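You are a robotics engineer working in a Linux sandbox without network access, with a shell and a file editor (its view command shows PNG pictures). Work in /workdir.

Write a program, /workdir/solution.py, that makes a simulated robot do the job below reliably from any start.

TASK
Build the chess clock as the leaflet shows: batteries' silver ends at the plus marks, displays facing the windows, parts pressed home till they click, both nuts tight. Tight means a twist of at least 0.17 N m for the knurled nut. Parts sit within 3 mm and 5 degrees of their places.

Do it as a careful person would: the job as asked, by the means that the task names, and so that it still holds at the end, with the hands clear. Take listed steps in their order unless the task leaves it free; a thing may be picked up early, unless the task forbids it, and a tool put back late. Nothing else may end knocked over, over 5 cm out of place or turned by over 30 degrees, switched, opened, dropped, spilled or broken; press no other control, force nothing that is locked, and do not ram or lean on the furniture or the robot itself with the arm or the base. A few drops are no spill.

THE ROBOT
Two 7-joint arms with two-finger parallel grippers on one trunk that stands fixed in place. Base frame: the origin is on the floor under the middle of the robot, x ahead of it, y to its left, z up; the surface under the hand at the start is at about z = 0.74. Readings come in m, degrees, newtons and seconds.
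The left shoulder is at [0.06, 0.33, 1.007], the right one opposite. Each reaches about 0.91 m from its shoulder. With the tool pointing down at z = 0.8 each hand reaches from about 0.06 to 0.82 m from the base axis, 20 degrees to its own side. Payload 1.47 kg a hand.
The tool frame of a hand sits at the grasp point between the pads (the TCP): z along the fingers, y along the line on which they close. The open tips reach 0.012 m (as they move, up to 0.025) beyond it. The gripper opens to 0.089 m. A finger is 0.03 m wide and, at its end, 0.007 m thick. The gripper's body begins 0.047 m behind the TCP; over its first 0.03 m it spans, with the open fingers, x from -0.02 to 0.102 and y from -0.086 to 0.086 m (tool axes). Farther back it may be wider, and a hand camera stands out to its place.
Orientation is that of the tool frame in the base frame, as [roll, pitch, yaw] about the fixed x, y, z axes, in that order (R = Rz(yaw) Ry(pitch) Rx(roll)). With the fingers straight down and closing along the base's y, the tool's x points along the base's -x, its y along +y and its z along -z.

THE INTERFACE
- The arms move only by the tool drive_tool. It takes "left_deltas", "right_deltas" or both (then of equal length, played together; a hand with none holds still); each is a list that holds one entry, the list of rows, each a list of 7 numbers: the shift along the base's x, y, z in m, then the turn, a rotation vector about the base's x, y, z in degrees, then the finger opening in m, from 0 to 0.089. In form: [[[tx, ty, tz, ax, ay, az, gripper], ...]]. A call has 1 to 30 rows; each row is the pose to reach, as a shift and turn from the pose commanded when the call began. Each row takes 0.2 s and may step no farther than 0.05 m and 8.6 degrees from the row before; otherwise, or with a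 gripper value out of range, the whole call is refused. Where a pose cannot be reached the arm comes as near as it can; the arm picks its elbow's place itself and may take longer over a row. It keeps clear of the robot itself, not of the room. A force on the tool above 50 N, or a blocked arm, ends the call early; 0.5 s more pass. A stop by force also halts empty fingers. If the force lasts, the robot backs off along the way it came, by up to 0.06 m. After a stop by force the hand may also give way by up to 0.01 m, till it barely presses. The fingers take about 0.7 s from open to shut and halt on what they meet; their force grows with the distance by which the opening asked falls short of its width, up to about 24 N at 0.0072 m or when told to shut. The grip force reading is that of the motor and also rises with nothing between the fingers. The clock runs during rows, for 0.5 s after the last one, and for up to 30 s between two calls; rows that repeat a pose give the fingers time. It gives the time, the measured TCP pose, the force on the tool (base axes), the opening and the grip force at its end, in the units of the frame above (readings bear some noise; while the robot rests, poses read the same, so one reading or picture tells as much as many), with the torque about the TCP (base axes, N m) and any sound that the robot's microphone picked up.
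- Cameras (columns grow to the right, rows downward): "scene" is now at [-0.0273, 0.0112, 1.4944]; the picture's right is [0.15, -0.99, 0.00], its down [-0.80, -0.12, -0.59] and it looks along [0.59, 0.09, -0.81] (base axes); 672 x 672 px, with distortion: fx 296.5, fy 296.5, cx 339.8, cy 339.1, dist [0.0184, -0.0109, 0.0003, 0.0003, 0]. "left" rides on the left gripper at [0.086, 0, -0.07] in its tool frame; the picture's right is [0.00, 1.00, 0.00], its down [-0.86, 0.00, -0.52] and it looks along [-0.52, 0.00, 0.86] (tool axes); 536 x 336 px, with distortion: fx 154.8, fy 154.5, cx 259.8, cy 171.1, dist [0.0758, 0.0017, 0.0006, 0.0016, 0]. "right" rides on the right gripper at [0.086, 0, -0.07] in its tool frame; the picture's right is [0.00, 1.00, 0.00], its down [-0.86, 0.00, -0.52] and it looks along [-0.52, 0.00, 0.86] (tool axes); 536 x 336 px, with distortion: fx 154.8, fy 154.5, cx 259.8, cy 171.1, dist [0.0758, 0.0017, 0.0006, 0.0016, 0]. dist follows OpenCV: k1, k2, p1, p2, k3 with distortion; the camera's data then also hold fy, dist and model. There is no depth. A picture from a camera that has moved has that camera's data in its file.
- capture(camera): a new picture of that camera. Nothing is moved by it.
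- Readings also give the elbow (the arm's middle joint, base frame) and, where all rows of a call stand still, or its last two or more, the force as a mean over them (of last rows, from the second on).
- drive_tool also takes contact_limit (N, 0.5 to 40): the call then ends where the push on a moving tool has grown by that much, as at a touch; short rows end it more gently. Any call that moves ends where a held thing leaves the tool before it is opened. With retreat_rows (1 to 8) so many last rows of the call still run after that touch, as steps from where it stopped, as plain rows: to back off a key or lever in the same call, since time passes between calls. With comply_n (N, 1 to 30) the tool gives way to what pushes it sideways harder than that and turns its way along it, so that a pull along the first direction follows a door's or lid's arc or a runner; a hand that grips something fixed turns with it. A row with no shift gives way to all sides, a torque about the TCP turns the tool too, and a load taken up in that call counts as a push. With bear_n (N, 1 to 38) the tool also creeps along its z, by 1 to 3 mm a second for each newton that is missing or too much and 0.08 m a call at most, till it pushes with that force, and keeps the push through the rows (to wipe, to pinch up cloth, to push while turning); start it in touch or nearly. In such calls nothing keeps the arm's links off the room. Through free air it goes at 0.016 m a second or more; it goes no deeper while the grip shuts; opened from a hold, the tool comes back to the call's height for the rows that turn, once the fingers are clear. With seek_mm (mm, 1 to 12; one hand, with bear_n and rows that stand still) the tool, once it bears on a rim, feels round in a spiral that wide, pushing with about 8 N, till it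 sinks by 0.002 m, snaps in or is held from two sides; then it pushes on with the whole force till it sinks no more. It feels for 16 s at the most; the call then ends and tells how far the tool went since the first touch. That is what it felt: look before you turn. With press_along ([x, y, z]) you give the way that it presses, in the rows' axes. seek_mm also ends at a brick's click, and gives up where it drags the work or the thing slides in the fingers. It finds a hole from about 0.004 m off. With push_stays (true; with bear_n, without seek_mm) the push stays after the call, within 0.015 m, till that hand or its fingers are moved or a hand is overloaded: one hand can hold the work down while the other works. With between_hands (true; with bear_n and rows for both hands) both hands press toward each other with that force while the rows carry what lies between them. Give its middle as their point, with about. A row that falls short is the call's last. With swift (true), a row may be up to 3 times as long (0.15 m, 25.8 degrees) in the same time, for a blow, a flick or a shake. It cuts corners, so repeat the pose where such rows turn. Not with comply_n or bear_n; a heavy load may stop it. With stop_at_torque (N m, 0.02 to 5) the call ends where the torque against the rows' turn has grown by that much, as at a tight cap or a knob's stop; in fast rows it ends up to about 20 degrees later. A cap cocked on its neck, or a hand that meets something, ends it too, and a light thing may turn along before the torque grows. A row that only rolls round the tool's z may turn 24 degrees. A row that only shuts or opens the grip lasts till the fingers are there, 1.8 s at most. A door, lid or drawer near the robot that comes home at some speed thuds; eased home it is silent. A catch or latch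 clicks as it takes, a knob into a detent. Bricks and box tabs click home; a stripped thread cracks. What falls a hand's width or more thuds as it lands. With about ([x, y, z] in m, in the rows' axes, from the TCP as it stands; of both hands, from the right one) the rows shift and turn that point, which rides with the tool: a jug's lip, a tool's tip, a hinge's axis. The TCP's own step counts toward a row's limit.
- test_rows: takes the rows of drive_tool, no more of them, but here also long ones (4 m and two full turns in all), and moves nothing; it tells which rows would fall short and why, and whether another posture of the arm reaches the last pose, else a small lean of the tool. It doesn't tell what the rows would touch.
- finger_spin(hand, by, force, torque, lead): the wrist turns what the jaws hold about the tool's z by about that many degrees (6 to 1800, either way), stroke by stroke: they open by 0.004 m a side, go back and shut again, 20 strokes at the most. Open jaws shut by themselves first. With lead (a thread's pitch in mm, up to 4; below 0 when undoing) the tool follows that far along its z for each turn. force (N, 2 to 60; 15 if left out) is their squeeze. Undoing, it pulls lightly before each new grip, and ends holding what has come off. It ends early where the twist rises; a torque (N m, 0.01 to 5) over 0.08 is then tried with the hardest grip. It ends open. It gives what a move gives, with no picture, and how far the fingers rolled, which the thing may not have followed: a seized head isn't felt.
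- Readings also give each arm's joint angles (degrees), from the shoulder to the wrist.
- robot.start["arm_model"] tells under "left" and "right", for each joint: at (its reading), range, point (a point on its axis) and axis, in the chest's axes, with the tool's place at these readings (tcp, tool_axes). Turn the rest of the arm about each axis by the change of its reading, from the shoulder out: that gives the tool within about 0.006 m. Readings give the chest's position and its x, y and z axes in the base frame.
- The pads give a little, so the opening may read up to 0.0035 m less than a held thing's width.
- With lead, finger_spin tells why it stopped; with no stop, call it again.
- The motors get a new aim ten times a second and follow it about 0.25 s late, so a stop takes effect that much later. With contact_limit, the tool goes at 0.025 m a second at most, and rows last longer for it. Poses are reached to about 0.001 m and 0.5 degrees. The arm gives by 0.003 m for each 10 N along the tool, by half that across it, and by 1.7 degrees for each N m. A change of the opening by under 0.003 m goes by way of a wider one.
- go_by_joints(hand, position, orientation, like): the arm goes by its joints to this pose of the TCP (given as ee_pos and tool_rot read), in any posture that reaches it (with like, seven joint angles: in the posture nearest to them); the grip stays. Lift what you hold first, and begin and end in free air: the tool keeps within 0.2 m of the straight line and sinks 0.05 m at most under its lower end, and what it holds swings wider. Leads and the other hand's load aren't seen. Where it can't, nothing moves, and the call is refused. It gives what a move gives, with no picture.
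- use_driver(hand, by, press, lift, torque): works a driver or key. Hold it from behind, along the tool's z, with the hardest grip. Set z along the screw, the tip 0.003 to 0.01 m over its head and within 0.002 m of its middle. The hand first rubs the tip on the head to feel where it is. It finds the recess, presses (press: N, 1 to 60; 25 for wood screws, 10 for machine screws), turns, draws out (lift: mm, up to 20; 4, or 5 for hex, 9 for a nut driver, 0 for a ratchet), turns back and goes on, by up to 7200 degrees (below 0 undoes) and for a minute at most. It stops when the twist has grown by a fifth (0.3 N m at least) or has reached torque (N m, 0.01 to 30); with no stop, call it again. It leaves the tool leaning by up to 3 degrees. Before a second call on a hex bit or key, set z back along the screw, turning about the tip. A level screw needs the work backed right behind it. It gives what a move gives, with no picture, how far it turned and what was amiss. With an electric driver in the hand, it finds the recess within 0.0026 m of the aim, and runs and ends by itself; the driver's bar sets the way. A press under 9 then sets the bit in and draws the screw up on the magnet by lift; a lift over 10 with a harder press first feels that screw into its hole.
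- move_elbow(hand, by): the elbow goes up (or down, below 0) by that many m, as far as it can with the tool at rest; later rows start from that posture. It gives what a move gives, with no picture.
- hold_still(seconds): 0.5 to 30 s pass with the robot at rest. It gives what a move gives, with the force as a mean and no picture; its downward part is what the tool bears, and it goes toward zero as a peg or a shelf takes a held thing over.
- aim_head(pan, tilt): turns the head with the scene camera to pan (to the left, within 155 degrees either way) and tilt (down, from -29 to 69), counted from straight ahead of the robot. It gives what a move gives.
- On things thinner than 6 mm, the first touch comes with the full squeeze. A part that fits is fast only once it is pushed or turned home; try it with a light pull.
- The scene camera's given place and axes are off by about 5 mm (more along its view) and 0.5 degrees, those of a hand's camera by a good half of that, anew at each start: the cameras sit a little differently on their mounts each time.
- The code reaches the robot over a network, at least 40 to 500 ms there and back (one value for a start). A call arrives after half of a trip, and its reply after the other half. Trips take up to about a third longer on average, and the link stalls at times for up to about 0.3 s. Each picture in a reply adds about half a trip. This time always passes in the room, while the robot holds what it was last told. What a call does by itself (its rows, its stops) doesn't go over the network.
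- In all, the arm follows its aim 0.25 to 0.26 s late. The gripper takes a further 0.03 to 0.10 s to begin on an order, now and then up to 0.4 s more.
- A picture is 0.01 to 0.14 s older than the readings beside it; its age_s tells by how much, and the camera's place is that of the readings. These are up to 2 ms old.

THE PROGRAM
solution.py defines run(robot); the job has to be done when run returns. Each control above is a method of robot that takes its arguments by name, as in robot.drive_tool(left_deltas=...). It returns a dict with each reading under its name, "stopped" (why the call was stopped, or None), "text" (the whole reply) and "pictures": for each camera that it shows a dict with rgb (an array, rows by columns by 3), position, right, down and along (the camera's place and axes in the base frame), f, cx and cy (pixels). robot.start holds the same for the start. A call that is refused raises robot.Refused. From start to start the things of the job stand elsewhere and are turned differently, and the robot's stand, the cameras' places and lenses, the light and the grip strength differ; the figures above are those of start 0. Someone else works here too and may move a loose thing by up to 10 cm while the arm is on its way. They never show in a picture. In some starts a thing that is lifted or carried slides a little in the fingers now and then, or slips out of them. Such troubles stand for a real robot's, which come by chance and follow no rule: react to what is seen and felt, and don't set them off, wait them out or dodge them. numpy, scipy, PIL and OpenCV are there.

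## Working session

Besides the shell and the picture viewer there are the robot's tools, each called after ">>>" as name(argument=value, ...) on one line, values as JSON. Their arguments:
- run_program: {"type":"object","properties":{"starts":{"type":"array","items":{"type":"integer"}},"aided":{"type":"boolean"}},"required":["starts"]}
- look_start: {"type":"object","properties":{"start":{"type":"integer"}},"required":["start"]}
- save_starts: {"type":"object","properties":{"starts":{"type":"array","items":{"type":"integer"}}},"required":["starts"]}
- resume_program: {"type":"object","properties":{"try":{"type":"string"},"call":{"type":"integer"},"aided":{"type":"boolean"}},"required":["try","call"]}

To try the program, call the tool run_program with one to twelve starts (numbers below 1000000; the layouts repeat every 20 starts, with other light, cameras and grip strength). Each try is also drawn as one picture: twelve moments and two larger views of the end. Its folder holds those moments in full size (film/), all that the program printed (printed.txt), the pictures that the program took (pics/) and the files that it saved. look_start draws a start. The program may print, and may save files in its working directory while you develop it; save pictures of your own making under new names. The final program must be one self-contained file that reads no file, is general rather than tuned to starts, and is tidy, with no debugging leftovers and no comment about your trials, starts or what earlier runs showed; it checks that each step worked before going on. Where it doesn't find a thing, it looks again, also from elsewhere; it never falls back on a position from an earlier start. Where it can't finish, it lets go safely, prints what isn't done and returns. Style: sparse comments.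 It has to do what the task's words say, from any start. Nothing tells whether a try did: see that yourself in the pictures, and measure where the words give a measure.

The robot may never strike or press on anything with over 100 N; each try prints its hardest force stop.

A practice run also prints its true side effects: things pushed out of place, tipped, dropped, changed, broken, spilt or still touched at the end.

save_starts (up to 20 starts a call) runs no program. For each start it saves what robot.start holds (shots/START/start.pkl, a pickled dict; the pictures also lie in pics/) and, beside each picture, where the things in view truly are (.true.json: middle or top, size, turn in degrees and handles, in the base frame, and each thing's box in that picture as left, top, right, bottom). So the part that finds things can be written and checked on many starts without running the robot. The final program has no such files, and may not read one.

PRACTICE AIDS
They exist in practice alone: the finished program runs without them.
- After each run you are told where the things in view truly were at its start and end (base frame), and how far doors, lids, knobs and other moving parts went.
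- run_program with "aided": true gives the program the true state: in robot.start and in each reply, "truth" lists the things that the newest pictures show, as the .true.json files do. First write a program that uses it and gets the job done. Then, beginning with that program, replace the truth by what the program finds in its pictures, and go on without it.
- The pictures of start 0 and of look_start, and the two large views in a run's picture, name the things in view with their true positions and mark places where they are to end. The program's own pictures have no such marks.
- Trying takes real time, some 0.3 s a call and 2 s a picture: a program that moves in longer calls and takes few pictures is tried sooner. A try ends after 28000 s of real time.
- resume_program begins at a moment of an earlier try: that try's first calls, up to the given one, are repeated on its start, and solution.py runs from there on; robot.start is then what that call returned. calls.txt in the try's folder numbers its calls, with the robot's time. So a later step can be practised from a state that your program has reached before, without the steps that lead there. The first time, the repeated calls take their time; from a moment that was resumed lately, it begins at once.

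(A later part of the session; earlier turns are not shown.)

```bash
cd /workdir; cat src/a_geometry.py src/b_models.py
```

```text
"""Builds the chess clock kit: finds each part with the cameras, fits it and checks the fit."""
from contextlib import suppress
from dataclasses import dataclass
from functools import lru_cache
from itertools import product
from operator import itemgetter

import cv2
import numpy as np
from scipy import ndimage
from scipy.spatial.transform import Rotation

MM = 1e-3
UP = np.array([0.0, 0.0, 1.0])


class Trouble(Exception):
    """A step did not work out, and may be tried again."""


class Defeat(Exception):
    """A step cannot be done."""


# ---------------------------------------------------------------- poses (4 x 4 matrices)

def pose(at=(0, 0, 0), yaw=0.0, pitch=0.0, roll=0.0):
    T = np.eye(4)
    T[:3, :3] = Rotation.from_euler('xyz', [roll, pitch, yaw], degrees=True).as_matrix()
    T[:3, 3] = at
    return T


def shift(x=0.0, y=0.0, z=0.0):
    T = np.eye(4)
    T[:3, 3] = x, y, z
    return T


def twist(v):
    T = shift(*v[:3])
    T[:3, :3] = Rotation.from_rotvec(v[3:]).as_matrix()
    return T


def turned(T, rotvec, about=None):
    about = T[:3, 3] if about is None else about
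    return twist([*about, *rotvec]) @ shift(*-about) @ T


def carry(T, points):
    return np.asarray(points) @ T[:3, :3].T + T[:3, 3]


def rotvec_of(T):
    return Rotation.from_matrix(T[:3, :3]).as_rotvec()


def yaw_of(T):
    return np.degrees(np.arctan2(T[1, 0] - T[0, 1], T[0, 0] + T[1, 1]))


def tilt_of(T):
    return np.degrees(np.arccos(np.clip(T[2, 2], -1, 1)))


def lattice(*ticks):
    return np.stack(np.meshgrid(*ticks, indexing='ij'), -1).reshape(-1, len(ticks))


def wrap(angle, period=360.0):
    return (angle + period / 2) % period - period / 2


def norm(v):
    return np.linalg.norm(v, axis=-1)


def unit(v):
    return v / (norm(v)[..., None] + 1e-12)


inv = np.linalg.inv
first = itemgetter(0)
SAME = np.eye(4)
DOWN = pose(pitch=180)


# ---------------------------------------------------------------- solid models

COLOURS = dict(table=(150, 150, 150), green=(42, 92, 64), black=(42, 41, 42), white=(220, 220, 212),
               steel=(140, 135, 122), blue=(40, 60, 140), wood=(205, 165, 108), rack=(175, 122, 72),
               brass=(135, 96, 24), red=(215, 48, 40), yellow=(225, 190, 45), lcd=(112, 113, 90),
               hole=(10, 10, 10), groove=(12, 32, 20))
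MATERIALS = list(COLOURS)
RGB = np.array(list(COLOURS.values()), float)


def box(material, x, y, low, high, size_x, size_y):
    return material, -1, (x, y, (low + high) / 2), (size_x, size_y, high - low)


def disc(material, x, y, low, high, diameter):
    return material, 2, (x, y, (low + high) / 2), (diameter, diameter, high - low)


def rod(material, begin, end, z, diameter):
    return material, 0, ((begin + end) / 2, 0, z), (end - begin, diameter, diameter)


class Shape:
    """A union of boxes and cylinders, given in mm."""

    def __init__(self, *solids):
        self.material = [MATERIALS.index(s[0]) for s in solids]
        self.axis = [s[1] for s in solids]
        self.centre = np.array([s[2] for s in solids]) * MM
        self.half = np.array([s[3] for s in solids]) * MM / 2
        self.low = (self.centre - self.half).min(0)
        self.high = (self.centre + self.half).max(0)
        self.middle = (self.low + self.high) / 2
        self.radius = norm(self.high - self.low) / 2
        self.corners = np.array(list(product(*zip(self.low, self.high))))
        self.step = float(np.clip(self.radius / 30, 0.6 * MM, 2 * MM))
        edges = [e for i in range(len(solids)) for e in self._edges(i)]
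        self.points, self.tangents = (np.concatenate(e) for e in zip(*edges))

    def _line(self, i, axis, through):
        n = int(2 * self.half[i, axis] / self.step)
        u = np.tile(np.roll([0.0, *through], axis), (n, 1))
        u[:, axis] = np.linspace(-1, 1, n + 2)[1:-1]
        return self.centre[i] + self.half[i] * u, np.tile(np.eye(3)[axis], (n, 1))

    def _edges(self, i):
        axis = self.axis[i]
        if axis < 0:
            return [self._line(i, a, through) for a in range(3) for through in product((-1, 1), repeat=2)]
        n = max(12, int(2 * np.pi * self.half[i, 1] / self.step))
        t = np.arange(n) * 2 * np.pi / n
        along = np.roll(np.stack([0 * t, -np.sin(t), np.cos(t)], 1), axis, 1)
        rims = [np.roll(np.stack([0 * t + end, np.cos(t), np.sin(t)], 1), axis, 1) for end in (-1, 1)]
        return [(self.centre[i] + self.half[i] * rim, along) for rim in rims]

    def outline(self, eye):
        """Points and directions of all edges, with the flanks of cylinders as seen from eye."""
        edges = [(self.points, self.tangents)]
        for i, axis in enumerate(self.axis):
            a, b = np.roll(eye - self.centre[i], -axis)[1:]
            if axis >= 0 and np.hypot(a, b) > self.half[i, 1]:
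                for side in (-1, 1):
                    t = np.arctan2(b, a) + side * np.arccos(self.half[i, 1] / np.hypot(a, b))
                    edges.append(self._line(i, axis, (np.cos(t), np.sin(t))))
        return [np.concatenate(e) for e in zip(*edges)]

    def cast(self, eye, rays):
        """For each ray, how far along it the shape is met, and the material there."""
        def slab(low, high, d):
            a, b = (low - eye)[:, None] / d, (high - eye)[:, None] / d
            return np.minimum(a, b).max(0), np.maximum(a, b).min(0)

        depth, material = np.full(len(rays), np.inf), np.zeros(len(rays), int)
        d = np.where(np.abs(rays) < 1e-12, 1e-12, rays).T
        enter, leave = slab(self.low, self.high, d)
        near = np.nonzero((enter <= leave) & (leave > 0))[0]
        d = d[:, near]
        for m, axis, centre, half in zip(self.material if len(near) else (), self.axis, self.centre, self.half):
            enter, leave = slab(centre - half, centre + half, d)
            if axis >= 0:
                across, offset = np.delete(d, axis, 0), np.delete(eye - centre, axis)
                a, b = (across ** 2).sum(0), offset @ across
                root = np.sqrt(np.maximum(b * b - a * (offset @ offset - half[1] ** 2), 0))
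                enter, leave = np.maximum(enter, (-b - root) / a), np.minimum(leave, (-b + root) / a)
            hit = (enter < leave) & (enter > 0) & (enter < depth[near])
            depth[near[hit]], material[near[hit]] = enter[hit], m
        return depth, material

    def distance(self, points):
        """The least distance from the points to the solids' bounding boxes; below 0 inside."""
        points = points[((points > self.low - 0.02) & (points < self.high + 0.02)).all(1)]
        q = np.abs(points[:, None] - self.centre) - self.half
        return (norm(np.maximum(q, 0)) + np.minimum(q.max(2), 0)).min(initial=0.02)


def centred(shape, T, at):
    return shift(*at - carry(T, shape.middle)) @ T


def grounded(shape, T, z):
    return shift(z=z - carry(T, shape.points)[:, 2].min()) @ T


def apart(shape, A, B):
    """How far the shape's corners move between two poses."""
    return norm(carry(A, shape.corners) - carry(B, shape.corners)).max()


def cast(bodies, eye, rays):
    """Like Shape.cast for a list of (shape, pose); also gives the index of the body met."""
    depth, material, body = np.full(len(rays), np.inf), np.zeros(len(rays), int), np.full(len(rays), -1)
    for i, (shape, T) in enumerate(bodies):
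        d, m = shape.cast(carry(inv(T), eye), rays @ T[:3, :3])
        nearer = d < depth
        depth[nearer], material[nearer], body[nearer] = d[nearer], m[nearer], i
    return depth, material, body


# ---------------------------------------------------------------- the kit
# Each origin is the middle of the underside. The board's x points from the windows to the studs.

SIDES = (1, -1)
STEMS = ((30, 0), (-30, 0), (0, 52), (0, -52))


def board_solids():
    yield box('green', 0, 0, 4, 10, 89.7, 183.7)
    yield box('black', 0, 24, 10, 18, 16, 16)
    yield box('hole', 0, 24, 18, 18.01, 8.6, 8.6)
    yield box('black', 0, -14, 10, 18, 18, 24)
    for x, y in STEMS:
        yield box('black', x, y, 10, 52, 10, 10)
        yield disc('white', x, y, 52, 74, 6.4)
    for s in SIDES:
        yield box('black', -30, 44 * s, 10, 18, 8, 38)
        yield box('hole', -30, 44 * s, 18, 18.01, 2.2, 32.6)
        yield box('hole', 6.3 * s, -14, 18, 18.01, 1.9, 19.2)
        yield box('black', 27.5, 42 * s, 10, 12, 8, 52)
        yield disc('steel', 40, 87 * s, 60, 74, 6)
        for e in SIDES:
            yield box('green', 38 * e, 85 * s, 10, 60, 13.7, 13.7)
            yield box('groove', 39 * e, 80.49 * s, 10, 60.01, 4.7, 5)
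            yield box('groove', 33.24 * e, 86 * s, 10, 60.01, 4.5, 4.7)
            yield box('steel', 27.5, 42 * s + 26.8 * e, 23.9, 24, 11, 2)
            yield box('white', 13, 42 * s + 22 * e, 10, 10.2, 2.3, 8.5)
            for x in (19.3, 35.7):
                yield box('groove', x, 42 * s + 17 * e, 10, 18, 1.2, 5.5)


def button_shape(colour, diameter):
    return Shape(disc(colour, 0, 0, 0, 13, diameter - 0.4), disc(colour, 0, 0, 13, 16, diameter - 4.5),
                 disc('hole', 0, 0, -0.01, 0, 6.8))


BOARD = Shape(*board_solids())
BUZZER = Shape(box('black', 0, 0, 0, 6, 8, 8), disc('black', 0, 0, 6, 16.2, 15), disc('white', 0, 0, 16.2, 16.4, 2.6))
TIMER = Shape(box('blue', 0, 0, 8, 10, 24, 16), box('black', 0, 0, 10, 13.2, 12.4, 10),
              *(box('black', 0, 6.3 * s, 5.6, 8, 20, 2.4) for s in SIDES),
              *(box('brass', 0, 6.3 * s, 0, 5.6, 18.6, 1) for s in SIDES))
BATTERY = Shape(rod('blue', -25.2, 9.9, 7, 14), rod('steel', 9.9, 24.1, 7, 14), rod('steel', 24.1, 25.2, 7, 5))
DISPLAY = Shape(box('black', 0, 0, 6, 38, 52, 7), box('lcd', 0, -3.5, 10.5, 35, 48, 0.2),
                box('brass', 0, 0, 0, 6, 32, 1.6))
LONG_PANEL = Shape(box('wood', 0, 0, 0, 50, 163, 4))
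SHORT_PANEL = Shape(box('wood', 0, 0, 0, 50, 69.6, 4))
WINDOW_PANEL = Shape(box('wood', 0, 0, 0, 13, 163, 4), box('wood', 0, 0, 37, 50, 163, 4),
                     box('wood', 0, 0, 13, 37, 42, 4), *(box('wood', 74.25 * s, 0, 13, 37, 14.5, 4) for s in SIDES))
TOP_PANEL = Shape(box('wood', 0, 0, 0, 5, 194, 100), box('wood', 0, 0, 5, 19, 34, 14),
                  *(disc('hole', y, x, 5, 5.01, 9.1) for x, y in STEMS),
                  *(disc('hole', 87 * s, 40, 5, 5.01, 7.3) for s in SIDES))
NUT = Shape(disc('brass', 0, 0, 0, 5, 15), disc('brass', 0, 0, 5, 13, 24.4), disc('hole', 0, 0, 13, 13.01, 6.5))
RACK = Shape(box('rack', 0, -0.5, 0, 16, 190, 125))
STAND = Shape(box('rack', 0, 0, 0, 9, 160, 36))


def tip_reach(opening):
    """How far the finger tips stand beyond the TCP."""
    return np.sqrt(0.055 ** 2 - (opening / 2 - 0.009) ** 2) - 0.030


@lru_cache(maxsize=None)
def _gripper(width):
    tip = tip_reach(width * MM) / MM
    solids = [box('white', 7, 0, -160, -47, 66, 106), box('black', 78, 0, -112, -74, 80, 36),
              box('black', -42, 0, -120, -80, 40, 50)]
    for s in SIDES:
        solids += [box('black', 0, s * (width / 2 + 3.6), tip - 43, tip, 30.6, 7.2),
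                   box('black', 0, s * (width / 2 + 10.4), tip - 43, tip - 7, 18, 6.4),
                   box('black', 0, s * (width / 2 + 10), tip - 76, tip - 43, 30, 16),
                   box('black', 0, s * (width / 2 + 25), tip - 76, tip - 52, 18, 20),
                   box('black', 0, s * (width / 2.6 + 43), tip - 100, tip - 62, 18, 22)]
    return Shape(*solids)


def gripper(opening):
    return _gripper(round(opening / MM))
```

```bash
cd /workdir; cat src/c_vision.py src/d_world.py
```

```text
# ---------------------------------------------------------------- pictures

GREY, BLACK, GREEN, BLUE, RED, WARM, WHITE, HIDDEN = range(8)
HUE = np.array([dict(green=GREEN, groove=GREEN, black=BLACK, hole=BLACK, white=WHITE, blue=BLUE, red=RED, wood=WARM,
                     rack=WARM, brass=WARM, yellow=WARM).get(m, GREY) for m in MATERIALS])


class View:
    """A picture. mount is the camera's running correction, robot the robot's bodies in sight."""

    def __init__(self, picture, mount, robot):
        self.image = picture['rgb'].astype(np.float32)
        self.lens = np.array([[picture['f'], 0, picture['cx']],
                              [0, picture.get('fy', picture['f']), picture['cy']], [0, 0, 1]])
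        self.distortion = np.array(picture.get('dist', np.zeros(5)), float)
        self.given = shift(*picture['position'])
        axes = np.stack([picture['right'], picture['down'], picture['along']], 1)
        self.given[:3, :3] = Rotation.from_matrix(axes).as_matrix()
        self.mount, self.robot = mount, robot
        self.grey = commonest_grey(self.image[:len(self.image) * 2 // 3:3, ::3].reshape(-1, 3), np.full(3, 150.0))

    @property
    def camera(self):
        return self.given @ twist(self.mount)

    @property
    def eye(self):
        return self.camera[:3, 3]

    def pixels(self, points):
        q = carry(inv(self.camera), points)
        x, y = (q[..., i] / np.maximum(q[..., 2], 1e-3) for i in (0, 1))
        k1, k2, p1, p2, _ = self.distortion
        r2 = np.minimum(x * x + y * y, 4)
        k = 1 + k1 * r2 + k2 * r2 * r2
        bent = np.stack([x * k + 2 * p1 * x * y + p2 * (r2 + 2 * x * x),
                         y * k + p1 * (r2 + 2 * y * y) + 2 * p2 * x * y], -1)
        return np.clip(bent * self.lens.diagonal()[:2] + self.lens[:2, 2], -1e4, 1e4)

    def inside(self, uv, margin=2):
        return ((uv > margin) & (uv < np.array(self.image.shape[1::-1]) - 1 - margin)).all(-1)

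    def colours(self, uv):
        rows = np.array_split(uv.astype(np.float32).reshape(1, -1, 2), uv.size // 60000 + 1, 1)
        rgb = [cv2.remap(self.image, row, None, cv2.INTER_CUBIC, borderMode=cv2.BORDER_REPLICATE) for row in rows]
        return np.hstack(rgb).reshape(*uv.shape[:-1], 3)

    def sees(self, points, bodies=()):
        free = cast([*bodies, *self.robot], self.eye, points - self.eye)[0] > 0.997
        return free & self.inside(self.pixels(points))

    def brightness(self, points, bodies):
        """The mean brightness of those points that are in sight, relative to the table's."""
        points = points[self.sees(points, bodies)]
        return (self.colours(self.pixels(points)) / self.grey).mean() if len(points) else np.nan


def commonest_grey(rgb, guess):
    ratio = rgb / guess
    rgb = rgb[(ratio.min(1) > 0.72 * ratio.max(1)) & (ratio.min(1) > 0.5)]
    if len(rgb) < 50:
        return guess
    grey = np.median(rgb, 0)
    for _ in range(3):
        away = norm(rgb - grey)
        grey = rgb[away <= np.median(away)].mean(0)
    return grey


def hues(rgb):
    """Names colours that are given relative to the table's."""
    r, g, b = np.moveaxis(rgb, -1, 0)
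    tests = [(g - r > 0.2 * g + 0.02) & (g > b), (b - r > 0.25 * b + 0.06) & (b > g), r - g > 0.4 * r + 0.08,
             r - b > 0.22 * r + 0.09, rgb.max(-1) < 0.56, rgb.min(-1) > 1.2]
    return np.select(tests, [GREEN, BLUE, RED, WARM, BLACK, WHITE], GREY)


def tone(rgb):
    """A colour with most of its brightness taken out."""
    level = np.log(np.abs(rgb) + 8)
    return level - 0.8 * level.mean(-1, keepdims=True)


class Plan:
    """A square of a level plane as one view shows it, with known bodies blanked out."""

    def __init__(self, view, centre, radius, cell, known=()):
        self.view, self.cell = view, cell
        ticks = np.arange(-int(radius / cell), int(radius / cell) + 1) * cell
        self.grid = centre + np.stack(np.meshgrid(ticks, ticks, [0.0], indexing='ij'), -1)[:, :, 0]
        uv = view.pixels(self.grid)
        shown = view.inside(uv) & (self.render(view.robot) == 0)
        rgb = view.colours(uv)
        self.rgb = rgb / commonest_grey(rgb[shown & (norm(self.grid - centre) < 0.2)], view.grey)
        self.known = self.render(known) > 0
        self.every_hue = np.where(shown, hues(self.rgb), HIDDEN)
        self.hue = np.where(self.known, HIDDEN, self.every_hue)

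    def render(self, bodies):
        eye = self.view.eye
        return cast(bodies, eye, self.grid.reshape(-1, 3) - eye)[1].reshape(self.grid.shape[:2])

    def prefers(self, these, those):
        """From 1 to -1: whether the colours suit these or those bodies, where they differ."""
        a, b = self.render(these), self.render(those)
        differ = (a != b) & (self.hue != HIDDEN)
        seen, a, b = (tone(c[differ]) for c in (self.rgb * RGB[0], RGB[a], RGB[b]))
        return ((norm(seen - b) - norm(seen - a)) / norm(a - b)).sum() / (differ.sum() + 3)

    def match(self, bodies, key):
        """How well the bodies suit the picture when shifted; gives the best score and shift."""
        eye, origin, size = self.view.eye, self.grid[0, 0], len(self.grid)
        rays = np.concatenate([carry(T, s.corners) for s, T in bodies]) - eye
        if rays[:, 2].max() > -0.01:
            return -1.0, np.zeros(3)
        cells = (eye + rays * (origin[2] - eye[2]) / rays[:, 2:] - origin)[:, :2] / self.cell
        low, high = np.floor(cells.min(0)).astype(int) - 4, np.ceil(cells.max(0)).astype(int) + 5
        if (high - low).max() > size:
            return -1.0, np.zeros(3)
        cells = np.stack(np.mgrid[low[0]:high[0], low[1]:high[1], :1], -1)[:, :, 0]
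        depth, material, _ = cast(bodies, eye, origin + cells.reshape(-1, 3) * self.cell - eye)
        solid = np.isfinite(depth).reshape(cells.shape[:2])
        hue = HUE[material].reshape(solid.shape)
        rim = cv2.dilate(solid.astype(np.uint8), np.ones((7, 7), np.uint8)).astype(bool) & (hue == GREY)
        area = max((hue != GREY).sum(), 1)
        templates = {h: (hue == h) / area for h in {key, *np.unique(hue)} - {GREY}}
        templates[key] -= 0.7 * rim / max(rim.sum(), 1)
        templates[HIDDEN] = 0.4 * (hue != GREY) / area
        total = sum(cv2.matchTemplate((self.hue == h).astype(np.float32), t.astype(np.float32), cv2.TM_CCORR)
                    for h, t in templates.items())
        best = np.unravel_index(total.argmax(), total.shape)
        return float(total[best]), np.append(best - low, 0) * self.cell

    def blobs(self, key):
        """The middle, area and colour of each patch of that hue that no known body explains."""
        label = cv2.connectedComponents((self.every_hue == key).astype(np.uint8))[1]
        masks = (label == i for i in np.nonzero(np.bincount(label.ravel()) >= 4)[0] if i)
        return [(self.grid[m].mean(0), m.sum() * self.cell ** 2, np.median(self.rgb[m], 0))
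                for m in masks if self.known[m].mean() < 0.4]


# ---------------------------------------------------------------- fitting models to edges

def find_edges(view, bodies, others, reach):
    """Pairs the bodies' visible outline with picture edges up to reach pixels away."""
    eye, scene = view.eye, [*bodies, *others, *view.robot]
    outlines = [(*s.outline(carry(inv(T), eye)), T) for s, T in bodies]
    points = np.concatenate([carry(T, p) for p, _, T in outlines])
    tangents = np.concatenate([t @ T[:3, :3].T for _, t, T in outlines])
    keep = view.inside(view.pixels(points), reach + 2)
    keep[keep] = cast(scene, eye, points[keep] - eye)[0] > 0.997
    points, tangents = points[keep], tangents[keep]

    uv = view.pixels(points)
    slope = np.stack([view.pixels(points + e * 1e-5) - uv for e in np.eye(3)], 2) / 1e-5
    along = np.einsum('nij,nj->ni', slope, tangents)
    normal = unit(along[:, ::-1] * (-1, 1))
    gradient = np.einsum('ni,nij->nj', normal, slope)
    pixel = gradient / (norm(gradient)[:, None] ** 2 + 1e-9)
    flanks = np.concatenate([points + k * pixel - eye for k in (-1.5, -0.15, 0.15, 1.5)])
    _, material, body = (a.reshape(4, -1) for a in cast(scene, eye, flanks))
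    contrast = RGB[material[2]] - RGB[material[1]]
    keep = ((material[0] == material[1]) & (material[2] == material[3]) & (norm(contrast) > 1)
            & (norm(along) > 0.3 * norm(gradient)))
    if not keep.any():
        return np.zeros((0, 3)), np.zeros((0, 3)), np.zeros(0), np.zeros(0)

    steps = np.arange(-reach - 1, reach + 1.1, 0.5)
    profile = view.colours(uv[keep, None] + steps[:, None] * normal[keep, None]) * (150 / view.grey)
    rise = np.einsum('nsc,nc->ns', profile[:, 2:] - profile[:, :-2], unit(contrast[keep]))
    before, here, after = rise[:, :-2], rise[:, 1:-1], rise[:, 2:]
    peaks = np.where((here >= before) & (here >= after), here, 0)
    best = np.arange(len(rise)), (peaks * (1 - 0.3 * np.abs(steps[2:-2]) / reach)).argmax(1)
    bend = np.minimum(before[best] - 2 * here[best] + after[best], -1e-6)
    offset = steps[2:-2][best[1]] + np.clip(0.25 * (before[best] - after[best]) / bend, -0.25, 0.25)
    return points[keep], gradient[keep], offset, np.clip((peaks[best] - 3) / 12, 0, 1)


@dataclass
class Fit:
    pose: np.ndarray
    support: float      # the share of the outline that lies on an edge
    count: int


def fit(members, start, shots, slack, reaches=(4, 3, 2, 2), mounts=()):
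    """Moves a rigid group of (shape, place in the group) until its outline lies on the pictures' edges.

    A shot is (view, frame, other bodies); the pose is relative to the frame. slack is the expected
    error along and about the frame's axes, in m and degrees. Camera mounts listed are corrected too.
    """
    T, moved = start, np.zeros(6)
    middle = np.mean([carry(place, s.middle) for s, place in members], 0)
    scale = np.array([*slack[:3], *np.radians(slack[3:]), *[0.004, 0.004, 0.004, 0.007, 0.007, 0.007] * len(mounts)])
    for reach in reaches:
        rows, offsets, weights = [], [], []
        for view, frame, others in shots:
            bodies = [(s, frame @ T @ place) for s, place in members]
            points, gradient, offset, weight = find_edges(view, bodies, others, reach)
            lever = np.cross(points - carry(frame @ T, middle), gradient)
            row = [gradient @ frame[:3, :3], lever @ frame[:3, :3]]
            for mount in mounts:
                axes = -view.camera[:3, :3] * (mount is view.mount)
                row += [gradient @ axes, np.cross(points - view.eye, gradient) @ axes]
            rows.append(np.hstack(row) * scale)
            offsets.append(offset)
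            weights.append(weight)
        J, offset, weight = np.concatenate(rows), np.concatenate(offsets), np.concatenate(weights)
        trust = 0.5 * weight / (1 + (offset / max(0.5, reach - 2)) ** 2)
        state = np.concatenate([moved, *mounts]) / np.maximum(scale, 1e-9)
        covariance = inv(J.T @ (J * trust[:, None]) + np.eye(len(scale)))
        change = covariance @ (J.T @ (trust * offset) - state) * scale
        moved += change[:6]
        T = shift(*change[:3]) @ turned(T, change[3:6], carry(T, middle))
        for i, mount in enumerate(mounts, 1):
            mount += change[6 * i:6 * i + 6]
    return Fit(T, ((np.abs(offset) < 0.8) & (weight > 0.15)).sum() / max(len(offset), 1), len(offset))


# ---------------------------------------------------------------- finding a part in any attitude

class Evidence:
    """How much better each material suits the picture around a spot than the known bodies do."""

    def __init__(self, view, centre, radius, cell, known):
        self.eye, self.ahead, self.cell = view.eye, centre - view.eye, cell
        across = unit(np.cross(self.ahead, view.camera[:3, 1]))
        self.axes, self.ticks = np.array([across, unit(np.cross(self.ahead, across))]), np.arange(-radius, radius, cell)
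        self.rays = self.ahead + lattice(self.ticks, self.ticks) @ self.axes
        self.depth, behind, _ = cast([*known, *view.robot], self.eye, self.rays)
        uv = view.pixels(self.eye + self.rays)
        seen, expected = tone(view.colours(uv) / view.grey * RGB[0])[:, None], tone(RGB[behind])[:, None]
        self.gain = (norm(seen - expected) - norm(seen - tone(RGB))) / (norm(expected - tone(RGB)) + 0.05)
        self.gain[~view.inside(uv)] = 0

    def around(self, points, shape):
        """How much of the shape's main colours there is about each point."""
        gain = np.maximum(self.gain[:, shape.material[:2]].max(1) - 0.15, 0).reshape(len(self.ticks), -1)
        rays = points - self.eye
        flat = rays @ self.axes.T * (self.ahead @ self.ahead) / np.maximum(rays @ self.ahead, 1e-6)[:, None]
        return ndimage.map_coordinates(ndimage.gaussian_filter(gain, 2.2), (flat - self.ticks[0]).T / self.cell, order=1)

    def support(self, shape, T):
        depth, material = shape.cast(carry(inv(T), self.eye), self.rays @ T[:3, :3])
        shown = depth < self.depth
        return self.gain[shown, material[shown]].sum() * self.cell ** 2


def climb(score, shape, guesses, slack, keep=2):
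    """Improves the best guesses by ever smaller random moves; slack as for fit."""
    random = np.random.default_rng(0)
    scale = np.array([*slack[:3], *np.radians(slack[3:])])
    pool = [(score(T), T) for T in guesses]
    for count, size in ((6 * keep, 1), (3 * keep, 0.5), (2 * keep, 0.3), (keep, 0.15)):
        pool = sorted(pool, key=first, reverse=True)[:count]
        for i, _ in product(range(len(pool)), range(30)):
            move, T = size * scale * random.normal(size=6) * (random.random(6) < 0.5), pool[i][1]
            T = shift(*move[:3]) @ turned(T, move[3:], carry(T, shape.middle))
            pool[i] = max(pool[i], (score(T), T), key=first)
    return [T for _, T in pool]


# ---------------------------------------------------------------- what is on the table

@dataclass(frozen=True)
class Kind:
    shape: Shape
    hue: int
    symmetry: int = 360     # the turn after which it looks the same; 0 if round
    width: float = 0        # mm between the pads
    pinch: float = 0        # mm from its underside up to where it is held
    bite: float = 0         # mm that the finger tips reach beyond that
    floor: float = 0        # mm from its underside up to the lowest place for a finger
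    depth: float = 0        # mm from first touching its place to being home
    offsets: tuple = (0,)   # mm along it where it may be held


KINDS = {
    'board': Kind(BOARD, GREEN),
    'rack': Kind(RACK, WARM),
    'stand': Kind(STAND, WARM),
    'buzzer': Kind(BUZZER, BLACK, 0, 15, 12.5, 5, 7, 6),
    'timer': Kind(TIMER, BLUE, 180, 16, 9, 3, 5.8, 5.6, (6.5, -6.5)),
    'battery': Kind(BATTERY, BLUE, 360, 14, 7, 2.6, 2, 12),
    'display': Kind(DISPLAY, BLACK, 360, 7, 30, 9, 15, 6),
    'window panel': Kind(WINDOW_PANEL, WARM, 180, 4, 46, 4.5, 41.5, 50, (24, -24)),
    'long panel': Kind(LONG_PANEL, WARM, 180, 4, 42, 8, 25, 50, (25, -25, 40, -40)),
    'short panel': Kind(SHORT_PANEL, WARM, 180, 4, 42, 8, 25, 50),
    'top panel': Kind(TOP_PANEL, WARM, 360, 14, 13, 6.5, 6, 14),
    'nut': Kind(NUT, WARM, 0, 25, 9, 4.5, 2, 9),
    'yellow button': Kind(button_shape('yellow', 17), WARM, 0, 17, 9, 5, 2, 8),
    'red button': Kind(button_shape('red', 17), RED, 0, 17, 9, 5, 2, 8),
    'black button': Kind(button_shape('black', 30), BLACK, 0, 30, 9, 5, 2, 8),
    'white button': Kind(button_shape('white', 30), WHITE, 0, 30, 9, 5, 2, 8),
}
HOLDS = {
    'rack': [('window panel', 0, 0, 4), ('long panel', 0, 50, 4), ('short panel', 52, -50, 4),
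             ('short panel', -52, -50, 4)],
    'stand': [('display', 43, 0, 3), ('display', -43, 0, 3)],
}
LOOSE = ['top panel', 'battery', 'battery', 'timer', 'black button', 'buzzer', 'white button', 'red button',
         'nut', 'nut', 'yellow button']
WALLS = ('window panel', 'long panel', 'short panel')
ON_TABLE = np.array([0.01, 0.01, 0, 0, 0, 10])
ANY_WAY = np.array([0.01, 0.01, 0.01, 10, 10, 10])


class Thing:
    """place is relative to what carries it, if anything does, and None while it is not found.

    A fallen thing may lie in any attitude; its haunts are poses that it is likely to drop into.
    """

    def __init__(self, name, carrier=None, place=None):
        self.name, self.kind, self.shape = name, KINDS[name], KINDS[name].shape
        self.large = self.shape.radius > 0.05
        self.carrier, self.place = carrier, place
        self.last_seen, self.fallen, self.haunts = None, False, []

    @property
    def pose(self):
        if self.carrier is None or self.place is None:
            return self.place
        return None if self.carrier.pose is None else self.carrier.pose @ self.place

    @property
    def middle(self):
        return carry(self.pose, self.shape.middle)

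    def put(self, carrier, place):
        self.carrier, self.place = carrier, place

    def lose(self, fallen=False):
        self.last_seen, self.fallen = self.middle, fallen
        self.put(None, None)

    def most_upright(self, T):
        """Of the poses that look the same as this one, the most upright."""
        if self.kind.symmetry == 0:
            return T @ pose(yaw=np.degrees(np.arctan2(T[2, 1], T[2, 0])))
        rolls = [np.arctan2(-T[2, 1], T[2, 2])] if self.name == 'battery' else [0, np.pi * (self.name in WALLS)]
        return min((T @ turned(SAME, [roll, 0, 0], self.shape.middle) for roll in rolls), key=tilt_of)


class Table:
    def __init__(self):
        self.z = 0.74
        self.board = Thing('board')
        self.things = [self.board]
        for name, parts in HOLDS.items():
            holder = Thing(name)
            self.things += [holder] + [Thing(n, holder, shift(*np.array(at) * MM)) for n, *at in parts]
        self.things += [Thing(name) for name in LOOSE]
        self.surface = self.inland = self.bare = self.walls = None

    def bodies(self, *without):
        return [(t.shape, t.pose) for t in self.things
                if t.pose is not None and t not in without and t.carrier not in without]

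    def members(self, thing, T=SAME):
        return [(thing.shape, T)] + [(t.shape, T @ t.place) for t in self.things if t.carrier is thing]

    def missing(self):
        return [t for t in self.things if t.place is None and not t.fallen]

    def locate(self, view, thing, guesses, radius):
        """The best score and pose for the thing, from guesses that are up to radius off."""
        size, middle = thing.shape.radius, thing.shape.middle
        centre = np.array([*carry(guesses[0], middle)[:2], self.z + 0.008])
        cell = max(size / 36, norm(centre - view.eye) / view.lens[0, 0] * 0.55)
        plan = Plan(view, centre, radius + 1.7 * size + 8 * cell + 0.01, cell, self.bodies(thing))

        def trial(T, turn=0):
            T = turned(T, np.radians(turn) * UP, carry(T, middle))
            score, move = plan.match(self.members(thing, T), thing.kind.hue)
            return score, shift(*move) @ T

        best = max(map(trial, guesses), key=first)
        if len(guesses) > 1:
            best = max((trial(best[1], turn) for turn in (0, -3, 3, -6, 6)), key=first)
        return best

    def refine(self, view, thing, T, reach=4):
        reaches = (*range(reach if thing.large else 4, 1, -1), 2)
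        return fit(self.members(thing), T, [(view, SAME, self.bodies(thing))], ON_TABLE, reaches)

    def orient(self, view, thing):
        """Turns the thing end for end if its colours suit the view better that way."""
        pivot = thing.shape.centre[0]
        half_turn = turned(SAME, np.pi * UP, pivot)
        cell = 0.7 * norm(thing.middle - view.eye) / view.lens[0, 0]
        plan = Plan(view, carry(thing.pose, pivot), 1.6 * thing.shape.radius, cell, self.bodies(thing, thing.carrier or thing))
        lead = plan.prefers(self.members(thing, thing.pose), self.members(thing, thing.pose @ half_turn))
        _log('  orient', thing.name, round(lead, 2))  #dbg
        if lead < 0:
            thing.place = thing.place @ half_turn

    def track(self, view, thing, radius=0.01, turn=8):
        """Measures anew a thing that has moved and turned no more than that; tells whether it was found."""
        result = self.refine(view, thing, thing.pose)
        guesses = [turned(thing.pose, np.radians(yaw) * UP, thing.middle) for yaw in range(-turn, turn + 1, 8)]
        if result.support < 0.75:
            score, T = self.locate(view, thing, guesses, radius)
            for guess in [T] * (score > 0.45) + guesses * (turn == 8):
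                result = max(result, self.refine(view, thing, guess, 8), key=lambda r: r.support * min(r.count, result.count))
        _log('track', thing.name, round(result.support, 2), result.count, _d(inv(thing.pose) @ result.pose))  #dbg
        _show(view, self.members(thing, result.pose), self.bodies(thing), thing.name)  #dbg
        if result.support > 0.55:
            thing.place = result.pose
        return result.support > 0.55

    def in_sight(self, view, thing):
        return view.sees(carry(thing.pose, thing.shape.points[::5]), self.bodies(thing)).mean()

    def search(self, view, centre, radius, wanted, close=True):
        """Looks in one view for the wanted things."""
        plan = Plan(view, np.array([*centre[:2], self.z + 0.008]), radius, 0.002 if close else 0.004, self.bodies())
        options = []
        for thing in {t.name: t for t in wanted}.values():
            kind, size = thing.kind, np.sort(thing.shape.high - thing.shape.low)
            for spot, area, rgb in plan.blobs(kind.hue):
                if 0.25 < area / (size[1] * size[2]) < 4 and tint_suits(thing, rgb) and (not close or self.holds(spot)):
                    guesses = [pose([*spot[:2], self.z], yaw) for yaw in range(0, kind.symmetry or 1, 12)]
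                    score, T = self.locate(view, thing, guesses, 0.5 * thing.shape.radius)
                    if score > 0.58:
                        result = self.refine(view, thing, T)
                        _log('  option', thing.name, round(score, 2), round(result.support, 2), spot[:2].round(3))  #dbg
                        options.append(((score + result.support) / 2 if close else score, result.pose, thing.name, spot))
        taken = []
        for score, T, name, spot in sorted(options, key=first, reverse=True):
            thing = next((t for t in wanted if t.name == name and t.place is None), None)
            if thing and (score > 0.68 or not close) and all(norm(spot - s) > 0.012 for s in taken):
                _log('found', thing.name, round(score, 2), T[:2, 3].round(3), round(yaw_of(T)), round(tilt_of(T)))  #dbg
                thing.put(None, T)
                for part in self.things:
                    if thing in (part, part.carrier) and part.kind.symmetry == 360:
                        self.orient(view, part)
                taken.append(spot)

    def update(self, view, centre, radius):
        """Checks the things around centre against a close view, and looks there for missing ones."""
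        for thing in self.things:
            if thing.carrier is None and thing.place is not None and not thing.fallen:
                if norm(thing.middle - centre) < radius + thing.shape.radius / 2 and self.in_sight(view, thing) > 0.7:
                    if not self.track(view, thing) and thing is not self.board:
                        thing.lose()
        for large in (True, False):
            wanted = [t for t in self.missing() if t.large == large]
            if wanted:
                self.search(view, centre, 0.2, wanted)

    def trace(self, views, thing, spots):
        """How strong the best sign of a fallen thing is among the spots, and where it is."""
        shape, centre = thing.shape, spots.mean(0)
        radius, cell = norm(spots - centre).max() + shape.radius, np.sort(shape.high - shape.low)[1] / 8
        signs = np.mean([Evidence(view, centre, radius, cell, self.bodies(thing)).around(spots, shape) for view in views], 0)
        patch = (signs >= 0.5 * signs.max()) & (norm(spots - spots[signs.argmax()]) < 1.6 * shape.radius)
        return signs.max(), spots[patch].mean(0)

    def resolve(self, views, thing, spot):
        """The pose of a thing that lies near the spot in any attitude, or None."""
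        shape, known = thing.shape, self.bodies(thing)
        ticks = np.linspace(-1, 1, 31) * (0.04 + shape.radius)
        spot = self.trace(views, thing, lattice(spot[0] + ticks, spot[1] + ticks, self.z + np.arange(0.004, 0.09, 0.004)))[1]
        evidence = [Evidence(view, spot, 1.3 * shape.radius + 0.015, shape.radius / 14, known) for view in views]
        area = np.prod(np.sort(shape.high - shape.low)[1:]) * len(views)
        stride = np.repeat([0.15 + 4 * shape.radius, 1.5], 3)

        def score(T):
            return sum(e.support(shape, T) for e in evidence) / area

        def merit(option):
            bonus, result = option
            points = carry(result.pose, shape.points)
            room = min(points[:, 2].min() - self.z, *(s.distance(carry(inv(T), points)) for s, T in known))
            sunk = max(0, -room - 0.0015) * (bonus < 0.1)
            return bonus + result.support + 0.3 * score(result.pose) + 0.25 * np.log(result.count + 1) - 60 * sunk

        attitudes = [twist([0, 0, 0, *v]) for v in Rotation.random(150, 0).as_rotvec()]
        rough = climb(score, shape, [centred(shape, T, spot) for T in attitudes], 2 * stride * ANY_WAY, 1)[0]
        spot = carry(rough, shape.middle)
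        tumbled = climb(score, shape, [rough] + [centred(shape, T, spot) for T in attitudes], stride * ANY_WAY, 3)
        starts = [(0.1, T, ON_TABLE) for T in thing.haunts] + [(0, T, ANY_WAY) for T in tumbled]
        for pitch, roll in [(0, 0), (90, 0), (180, 0), (-90, 0), (0, 90), (0, -90)][:6 if thing.kind.symmetry else 3]:
            level = max((centred(shape, pose(yaw=yaw, pitch=pitch, roll=roll), spot) for yaw in range(0, 360, 15)), key=score)
            level = climb(score, shape, [level], stride * ANY_WAY * [1, 1, 1, 0, 0, 1], 1)[0]
            starts += [(0.05, grounded(shape, level, self.z), ON_TABLE), (0, level, ANY_WAY)]
        shots = [(view, SAME, known) for view in views]
        options = [(bonus, fit([(shape, SAME)], T, shots, slack)) for bonus, T, slack in starts]
        bonus, best = max(options, key=merit)
        for o in sorted(options, key=merit)[-3:]: _log('  resolve', o[0], round(merit(o), 2), round(o[1].support, 2), o[1].count, round(score(o[1].pose), 2), carry(o[1].pose, shape.middle), round(tilt_of(o[1].pose)), _true(thing.name, carry(o[1].pose, shape.middle), SAME))  #dbg
        for v in views: _show(v, [(shape, best.pose)], known, 'fell')  #dbg
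        if best.support > 0.6 and best.count > 80 and (bonus == 0.1 or score(best.pose) > 0.02):
            return thing.most_upright(best.pose)
        return None

    def holds(self, spot):
        away = norm(self.surface[:, :2] - spot[:2])
        return away.min() < 0.01 and self.inland[away.argmin()] > 0.008

    def chart(self, view):
        """Maps the table top around the board, and takes what bounds it at the far side for walls."""
        plan = Plan(view, self.board.pose[:3, 3], 0.8, 0.004, self.bodies())
        r, g, b = np.moveaxis(cv2.blur(plan.rgb, (3, 3)), -1, 0)
        even = cv2.morphologyEx(g, cv2.MORPH_GRADIENT, square(3)) < 0.07
        bare = (plan.hue != HIDDEN) & even & (np.abs(r - b) < 0.08 * g) & (g > 0.7) & (g < 1.4)
        bare = cv2.morphologyEx(bare.astype(np.uint8), cv2.MORPH_OPEN, square(4))
        covered = cv2.dilate(bare, square(5)) | cv2.dilate(plan.known.astype(np.uint8), square(9))
        outline = max(cv2.findContours(covered, cv2.RETR_EXTERNAL, cv2.CHAIN_APPROX_NONE)[0], key=cv2.contourArea)
        top = cv2.drawContours(np.zeros_like(bare), [outline], -1, 1, -1)
        top = cv2.morphologyEx(top, cv2.MORPH_CLOSE, square(25))
        inland = cv2.distanceTransform(top, cv2.DIST_L2, 3) * plan.cell
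        on = top[::2, ::2] > 0
        self.surface, self.inland, self.bare = (a[::2, ::2][on] for a in (plan.grid, inland, bare > 0))
        self.walls = plan.grid[:-1][top[:-1] > top[1:]]
        self.top, self.plan, self.baremap = top, plan, bare  #dbg


def square(size):
    return np.ones((size, size), np.uint8)


def tint_suits(thing, rgb):
    """Tells yellow plastic from brass."""
    yellowness = rgb[1] / rgb[0] - 0.25 * rgb[2] / rgb[0]
    return {'yellow button': yellowness > 0.72, 'nut': yellowness < 0.76}.get(thing.name, True)
```

```bash
cd /workdir; cat src/e_robot.py src/f_plan.py
```

```text
# ---------------------------------------------------------------- the robot

ARM_SPAN, WRIST_BACK, WRIST_ASIDE = 0.636, 0.247, 0.076


class Rig:
    """The robot and its latest readings."""

    def __init__(self, robot):
        self.robot, self.reading, self.clicks = robot, dict(robot.start), 0
        self.hands = [Hand(self, 'left', 1), Hand(self, 'right', -1)]

    def call(self, control, **arguments):
        try:
            reply = getattr(self.robot, control)(**arguments)
        except self.robot.Refused as refusal:
            raise Trouble(f'{control} was refused: {refusal}') from refusal
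        self.reading.update(reply)
        self.clicks += any(line.startswith('heard') and ('snap' in line or 'click' in line)
                           for line in reply['text'].splitlines())
        return reply

    def look(self, camera, mount, bias=0.0):
        picture = self.call('capture', camera=camera)['pictures'][camera]
        picture = {**picture, 'position': np.add(picture['position'], bias)}
        return View(picture, mount, [(gripper(hand.read('width')), hand.pose) for hand in self.hands])


class Hand:
    """A posture is x, y, z, the camera's bearing from the shoulder's side, and the lean about x and y."""

    def __init__(self, rig, side, sign):
        self.rig, self.side, self.sign = rig, side, sign
        self.shoulder = np.add(rig.reading['chest position'], rig.reading['arm_model'][side]['point'][0])
        self.mount, self.bias = np.zeros(6), np.zeros(3)
        self.aim, self.opening, self.loaded = self.pose, min(self.read('width'), 0.089), False

    def read(self, name):
        return self.rig.reading[f'{self.side}_{name}']

    @property
    def pose(self):
        return pose(self.read('ee_pos') + self.bias, *self.read('tool_rot')[::-1])

    def look(self):
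        return self.rig.look(self.side, self.mount, self.bias)

    def azimuth(self, at):
        return np.degrees(np.arctan2(at[1] - self.shoulder[1], at[0] - self.shoulder[0]))

    def posture(self, T):
        lean = unit(np.cross(-UP, T[:3, 2])) * tilt_of(T @ DOWN)
        yaw = yaw_of(turned(T, -np.radians(lean)) @ DOWN)
        return np.array([*T[:3, 3], (yaw - self.azimuth(T[:3, 3])) % 360, *lean[:2]])

    def posed(self, posture):
        return turned(pose(posture[:3], posture[3] + self.azimuth(posture)) @ DOWN, np.radians([*posture[4:], 0]))

    def radial(self, azimuth, radius, z, lean=0.0):
        """The pose with a straight wrist and the fingers leaning outward."""
        return pose([*self.shoulder[:2], z], azimuth) @ pose([radius, 0, 0], 180, lean) @ DOWN

    def reaches(self, T):
        flange = T[:3, 3] - WRIST_BACK * T[:3, 2] - self.shoulder
        along = flange @ T[:3, 2]
        span = np.hypot(along, norm(flange - along * T[:3, 2]) - WRIST_ASIDE)
        return 0.15 < span < ARM_SPAN and 25 < self.posture(T)[3] < 335

    def strain(self, T):
        """How awkward a pose is in which the hand meets the other one in the air."""
        ahead, outward, up = T[:3, 2] * (1, self.sign, 1)
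        if not self.reaches(T) or abs(ahead) > 0.55 or outward > 0.1 or up > 0.1:
            return np.inf
        return ((self.posture(T)[3:5].sum() - 180) / 110) ** 4 + 3 * abs(ahead)

    def drive(self, poses, opening=None, **options):
        """Plays the poses as rows; gives the reason if they did not run to their end."""
        self.opening = self.opening if opening is None else opening
        rows = [[*(T[:3, 3] - self.aim[:3, 3]), *np.degrees(rotvec_of(T @ inv(self.aim))), self.opening]
                for T in poses]
        reply = self.rig.call('drive_tool', **{f'{self.side}_deltas': [np.array(rows).tolist()]}, **options)
        fell_short = 'out of reach' in reply['text']
        self.aim = self.pose if reply['stopped'] or fell_short or 'bear_n' in options else poses[-1]
        if self.loaded and self.read('width') < 0.002:
            raise Trouble('it has left the fingers')
        if 'left the tool' in (reply['stopped'] or ''):
            return self.drive(poses[np.abs(poses - self.aim).sum((1, 2)).argmin():], **options)
        if fell_short and norm((self.pose - poses[-1])[:3, 3]) > 0.008:
            return 'out of reach'
        return reply['stopped']

    def path(self, waypoints, step):
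        here, poses = self.posture(self.aim), []
        by_joint = 180 + self.sign * self.read('joint angles')[6]
        here[3] = by_joint + wrap(here[3] - by_joint)
        for there in map(self.posture, waypoints):
            count = int(norm(there[:3] - here[:3]) / step) + 1
            while True:
                leg = [self.posed(p) for p in np.linspace(here, there, count + 1)]
                if all(norm(rotvec_of(b @ inv(a))) < np.radians(7.9) for a, b in zip(leg, leg[1:])):
                    break
                count += 1 + count // 8
            here, poses = there, poses + leg[1:]
        return poses

    def go(self, *waypoints, opening=None, step=0.035):
        poses = self.path(waypoints, step) + [waypoints[-1]] * 2
        for begin in range(0, len(poses), 22):
            stopped = self.drive(poses[begin:begin + 22], opening)
            if stopped:
                raise Trouble(f'the {self.side} hand did not arrive: {stopped}')

    def approach(self, goal, tolerance=0.0007):
        """Moves gently to the goal until the measured pose agrees with it; tells whether the way was free."""
        for attempt in range(6):
            if self.drive(self.path([goal @ shift(z=-0.002), goal], 0.005)[-29:] + [goal], contact_limit=6):
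                return False
            error, turn = (self.pose - goal)[:3, 3], rotvec_of(self.pose @ inv(goal))
            if norm(error * (1, 1, 0.6)) < tolerance and norm(turn) < 8 * tolerance:
                break
            self.aim = shift(*0.6 * error) @ turned(goal, 0.5 * turn)
        _log('  settled', attempt, (error / MM).round(1), np.degrees(turn).round(2))  #dbg
        return True

    def lower(self, distance, limit, step):
        """Goes down until the push reaches the limit; tells whether it did."""
        goal = shift(z=-distance) @ self.aim
        return bool(self.drive(self.path([goal], max(step, distance / 27)) + [goal] * 2, contact_limit=limit))

    def rise(self, distance):
        self.go(shift(z=min(distance / 2, 0.01)) @ self.aim, shift(z=distance) @ self.aim, step=0.015)

    def rests(self):
        """Whether something bears the tool up."""
        self.drive([self.aim] * 4)
        force = np.array(self.read('mean force'))
        return force[2] > 0.55 + 0.2 * norm(force[:2])

    def untwist(self):
        """Brings the upper arm's roll, which drifts from move to move, back to its middle."""
        roll = self.sign * (self.posture(self.aim)[3] - 180)
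        like = [float(-self.sign * self.azimuth(self.aim[:3, 3])), 10, 0, 100, 0, 75, float(roll)]
        with suppress(Trouble):
            self.rig.call('go_by_joints', hand=self.side, position=self.read('ee_pos'),
                          orientation=self.read('tool_rot'), like=like)
            self.aim = self.pose

    def travel(self, goal, height, opening=None):
        """Goes up to that height, across and down again."""
        if abs(self.read('joint angles')[2]) > (70 if self.loaded else 35):
            self.rise(max(0, height + 0.04 - self.aim[2, 3]))
            self.untwist()
        up, over = (shift(z=max(0, height - T[2, 3])) @ T for T in (self.aim, goal))
        if opening is not None and self.aim[2, 3] < height - 0.01:
            self.go(up)
        self.go(up, over, goal, opening=opening)

    def grip(self, opening):
        self.loaded = False
        self.drive([self.aim] * 2, opening)


# ---------------------------------------------------------------- choosing how to hold a part

HULL = np.array([[117, 18, -58], [117, -18, -58], [-62, 25, -80], [-62, -25, -80], [0, 68, -45], [0, -68, -45]]) * MM
CAMERA = np.array([0.086, 0, -0.07])
RELEASE = 0.004
AWKWARD = 12


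@dataclass
class Grasp:
    cost: float
    hand: Hand = None
    tool: np.ndarray = None     # the tool's pose in the part's frame while it grips
    held: np.ndarray = None     # the part's pose in the tool's frame once it is lifted
    width: float = 0
    opening: float = 0


def equivalents(symmetry):
    return [pose(yaw=yaw) for yaw in range(0, 360, symmetry or 15)]


def holding(kind, offset, lean):
    """The tool's pose in the part's frame; leaning fingers hold it near their lower corner."""
    aside, slope = 7 * np.sign(lean), np.radians(abs(lean))
    bite = min(kind.bite, (kind.pinch - kind.floor - 8 * np.sin(slope)) / np.cos(slope))
    back = tip_reach(kind.width * MM) - bite * MM
    return pose([offset * MM, 0, kind.pinch * MM], pitch=lean) @ shift(-aside * MM, 0, back) @ DOWN


@lru_cache(maxsize=None)
def usual_holds(kind):
    """The part's poses in the tool's frame when it is held straight, ever nearer to the finger tips."""
    return [inv(pose([0, 0, lift * MM], yaw) @ holding(kind, offset, 0)) for lift in (0, 2, 4)[:1 + 2 * (kind.bite > 3)]
            for offset in kind.offsets for yaw in range(0, 360, 180 if kind.symmetry else 45)]


def finger_tips(tool, width):
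    return carry(tool, lattice([-0.015, 0.015], [-width / 2 - 0.008, width / 2 + 0.008], [tip_reach(width)]))


def pinches(kind, source):
    """All ways to pinch a part from above as it lies: cost, the tool's pose in the part's frame, and width."""
    down = -source[2, :3]
    axes = [UP] + [pose(yaw=yaw)[:3, 0] for yaw in range(0, 180, 90 if kind.symmetry else 30)]
    for axis, lean in product([a for a in axes if abs(a @ down) < 0.7], (0, 15, -15, 30, -30)):
        frame, across = np.eye(4), unit(np.cross(axis, down))
        frame[:3, :3] = np.stack([across, axis, np.cross(across, axis)], 1) @ pose(pitch=lean)[:3, :3]
        x, y, z = carry(inv(frame), kind.shape.points).T
        depths = z.min() + np.array([3, 4, 5, 6, 8, 10, 12, 14, 17, 20]) * MM
        for centre, tip in product(np.linspace(x.min() - 0.012, x.max() + 0.012, 25), depths):
            inset = np.minimum(0.015 - np.abs(x - centre), tip - z)
            if inset.max() < 2 * MM:
                continue
            low, high = y[inset > -0.9 * MM].min(), y[inset > -0.9 * MM].max()
            overlap = min(inset[y < low + 0.05 * MM].max(), inset[y > high - 0.05 * MM].max(), 7 * MM)
            if overlap > 2 * MM and 0.003 < high - low < 0.075:
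                cost = 0.016 / overlap + abs(lean) / 8 + 6 * abs(axis @ down) + 40 * abs(centre - x.mean())
                tool = frame @ shift(centre, (low + high) / 2, tip - tip_reach(high - low))
                yield from ((cost, tool @ turn, high - low) for turn in equivalents(180))


class Planner:
    def __init__(self, table, thing):
        self.table, self.kind, self.bodies = table, thing.kind, table.bodies(thing)
        self.width = self.kind.width * MM
        self.points = np.concatenate([carry(T, shape.points) for shape, T in self.bodies])

    def cost(self, hand, T, opening, rise):
        """How awkward it is to come down to this pose from that far above."""
        hull = carry(T, HULL)
        if T[2, 2] > -0.65 or hull[:, 2].min() < self.table.z + 0.008:
            return np.inf
        if not (hand.reaches(T) and hand.reaches(shift(z=rise) @ T)):
            return np.inf
        gap = gripper(opening).distance(carry(inv(T), self.points))
        hull = hull[:, None, :2] - self.table.walls[:, :2] - [0.3, 0] * (hull[:, None, 2:] - self.table.z)
        beyond = hull[..., 0][np.abs(hull[..., 1]) < 0.02].max(initial=-1)
        return (max(0, 1 - gap / 0.008) ** 2 * 3 + max(0, -gap) * 5000 + max(0, beyond + 0.02) * 150
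                + ((hand.posture(T)[3] - 180) / 150) ** 4 / 2)

    def placing(self, hand, held, width, seats):
        """The cost and pose of the best of these equally good seats."""
        if finger_tips(inv(held), width)[:, 2].min() < (self.kind.floor - 2) * MM:
            return np.inf, seats[0]
        return min(((self.cost(hand, seat @ inv(held), width + RELEASE, 0.09), seat) for seat in seats), key=first)

    def picking(self, hand, source, tool):
        """A part that is barely in reach is gripped askew; it settles between the pads as it lifts."""
        options = [Grasp(np.inf)]
        for turn in equivalents(self.kind.symmetry):
            for askew in (0, 3, -3, 6, -6, 9, -9):
                gripping = turn @ turned(tool, [np.radians(askew), 0, 0], UP * self.kind.pinch * MM)
                eye = carry(source @ gripping, CAMERA)
                blind = cast(self.bodies, eye, carry(source, [UP * self.kind.pinch * MM]) - eye)[0][0] < 1
                for play in (0.016, 0.008):
                    opening = self.width + play
                    cost = self.cost(hand, source @ gripping, opening, 0.1) + abs(askew) / 2 + 0.008 / play + 2 * blind
                    options.append(Grasp(cost, hand, gripping, inv(tool), self.width, opening))
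                if np.isfinite(options[-1].cost):
                    break
        return min(options, key=lambda grasp: grasp.cost)

    def best(self, hands, source, seats, leans=(0, 8, -8, 16, -16, 26, -26, 36, -36)):
        """The best grasp for a part that stands upright."""
        best = Grasp(np.inf)
        turns = equivalents(180 if self.kind.symmetry == 360 else 360)
        for lean, hand, offset, turn in product(leans, hands, self.kind.offsets, turns):
            tool = turn @ holding(self.kind, offset, lean)
            cost = abs(lean) / 6 + abs(offset) / 30
            if cost < best.cost:
                cost += self.placing(hand, inv(tool), self.width, seats)[0]
            if cost < best.cost:
                grasp = self.picking(hand, source, tool)
                grasp.cost += cost + norm(source[:3, 3] - hand.shoulder)
                best = min(best, grasp, key=lambda g: g.cost)
        return best

    def free_holds(self, held, width):
        """The usual holds, deepest first, that are left to the other hand while one holds the part like this."""
        points, holds = gripper(width).points[::3], usual_holds(self.kind)
        for part, margin in ((points[:, 2] > 0, 0.0015), (points[:, 2] < -0.02, 0.007)):
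            near = carry(inv(held), points[part])
            holds = [T for T in holds if gripper(self.width).distance(carry(T, near)) > margin]
        return holds

    def rescue(self, hands, source, seats):
        """The best grasp for a part in any attitude: to fit it, else to hand it over, else to get it clear."""
        best = Grasp(np.inf)
        for cost, tool, width in sorted(pinches(self.kind, source), key=first):
            if cost > best.cost:
                break
            T, tips = source @ tool, finger_tips(source @ tool, width)
            if tips[:, 2].min() < self.table.z + 0.0007:
                continue
            for hand, other in (hands, hands[::-1]):
                onward = self.placing(hand, inv(tool), width, seats[::1 + len(seats) // 6])[0]
                if onward > AWKWARD and cost + AWKWARD < best.cost:
                    holds = self.free_holds(inv(tool), width)[:4]
                    handed = min((self.placing(other, held, self.width, seats[:2])[0] for held in holds), default=np.inf)
                    onward = AWKWARD + (min(handed, 6) if holds else AWKWARD)
                if cost + onward < best.cost and cast(self.bodies, T[:3, 3], tips - T[:3, 3])[0].min() > 1.02:
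                    for play in (0.012, 0.006):
                        total = cost + onward + 2 * self.cost(hand, T, width + play, 0.08) + 0.008 / play
                        best = min(best, Grasp(total, hand, tool, inv(tool), width, width + play), key=lambda g: g.cost)
        return best
```

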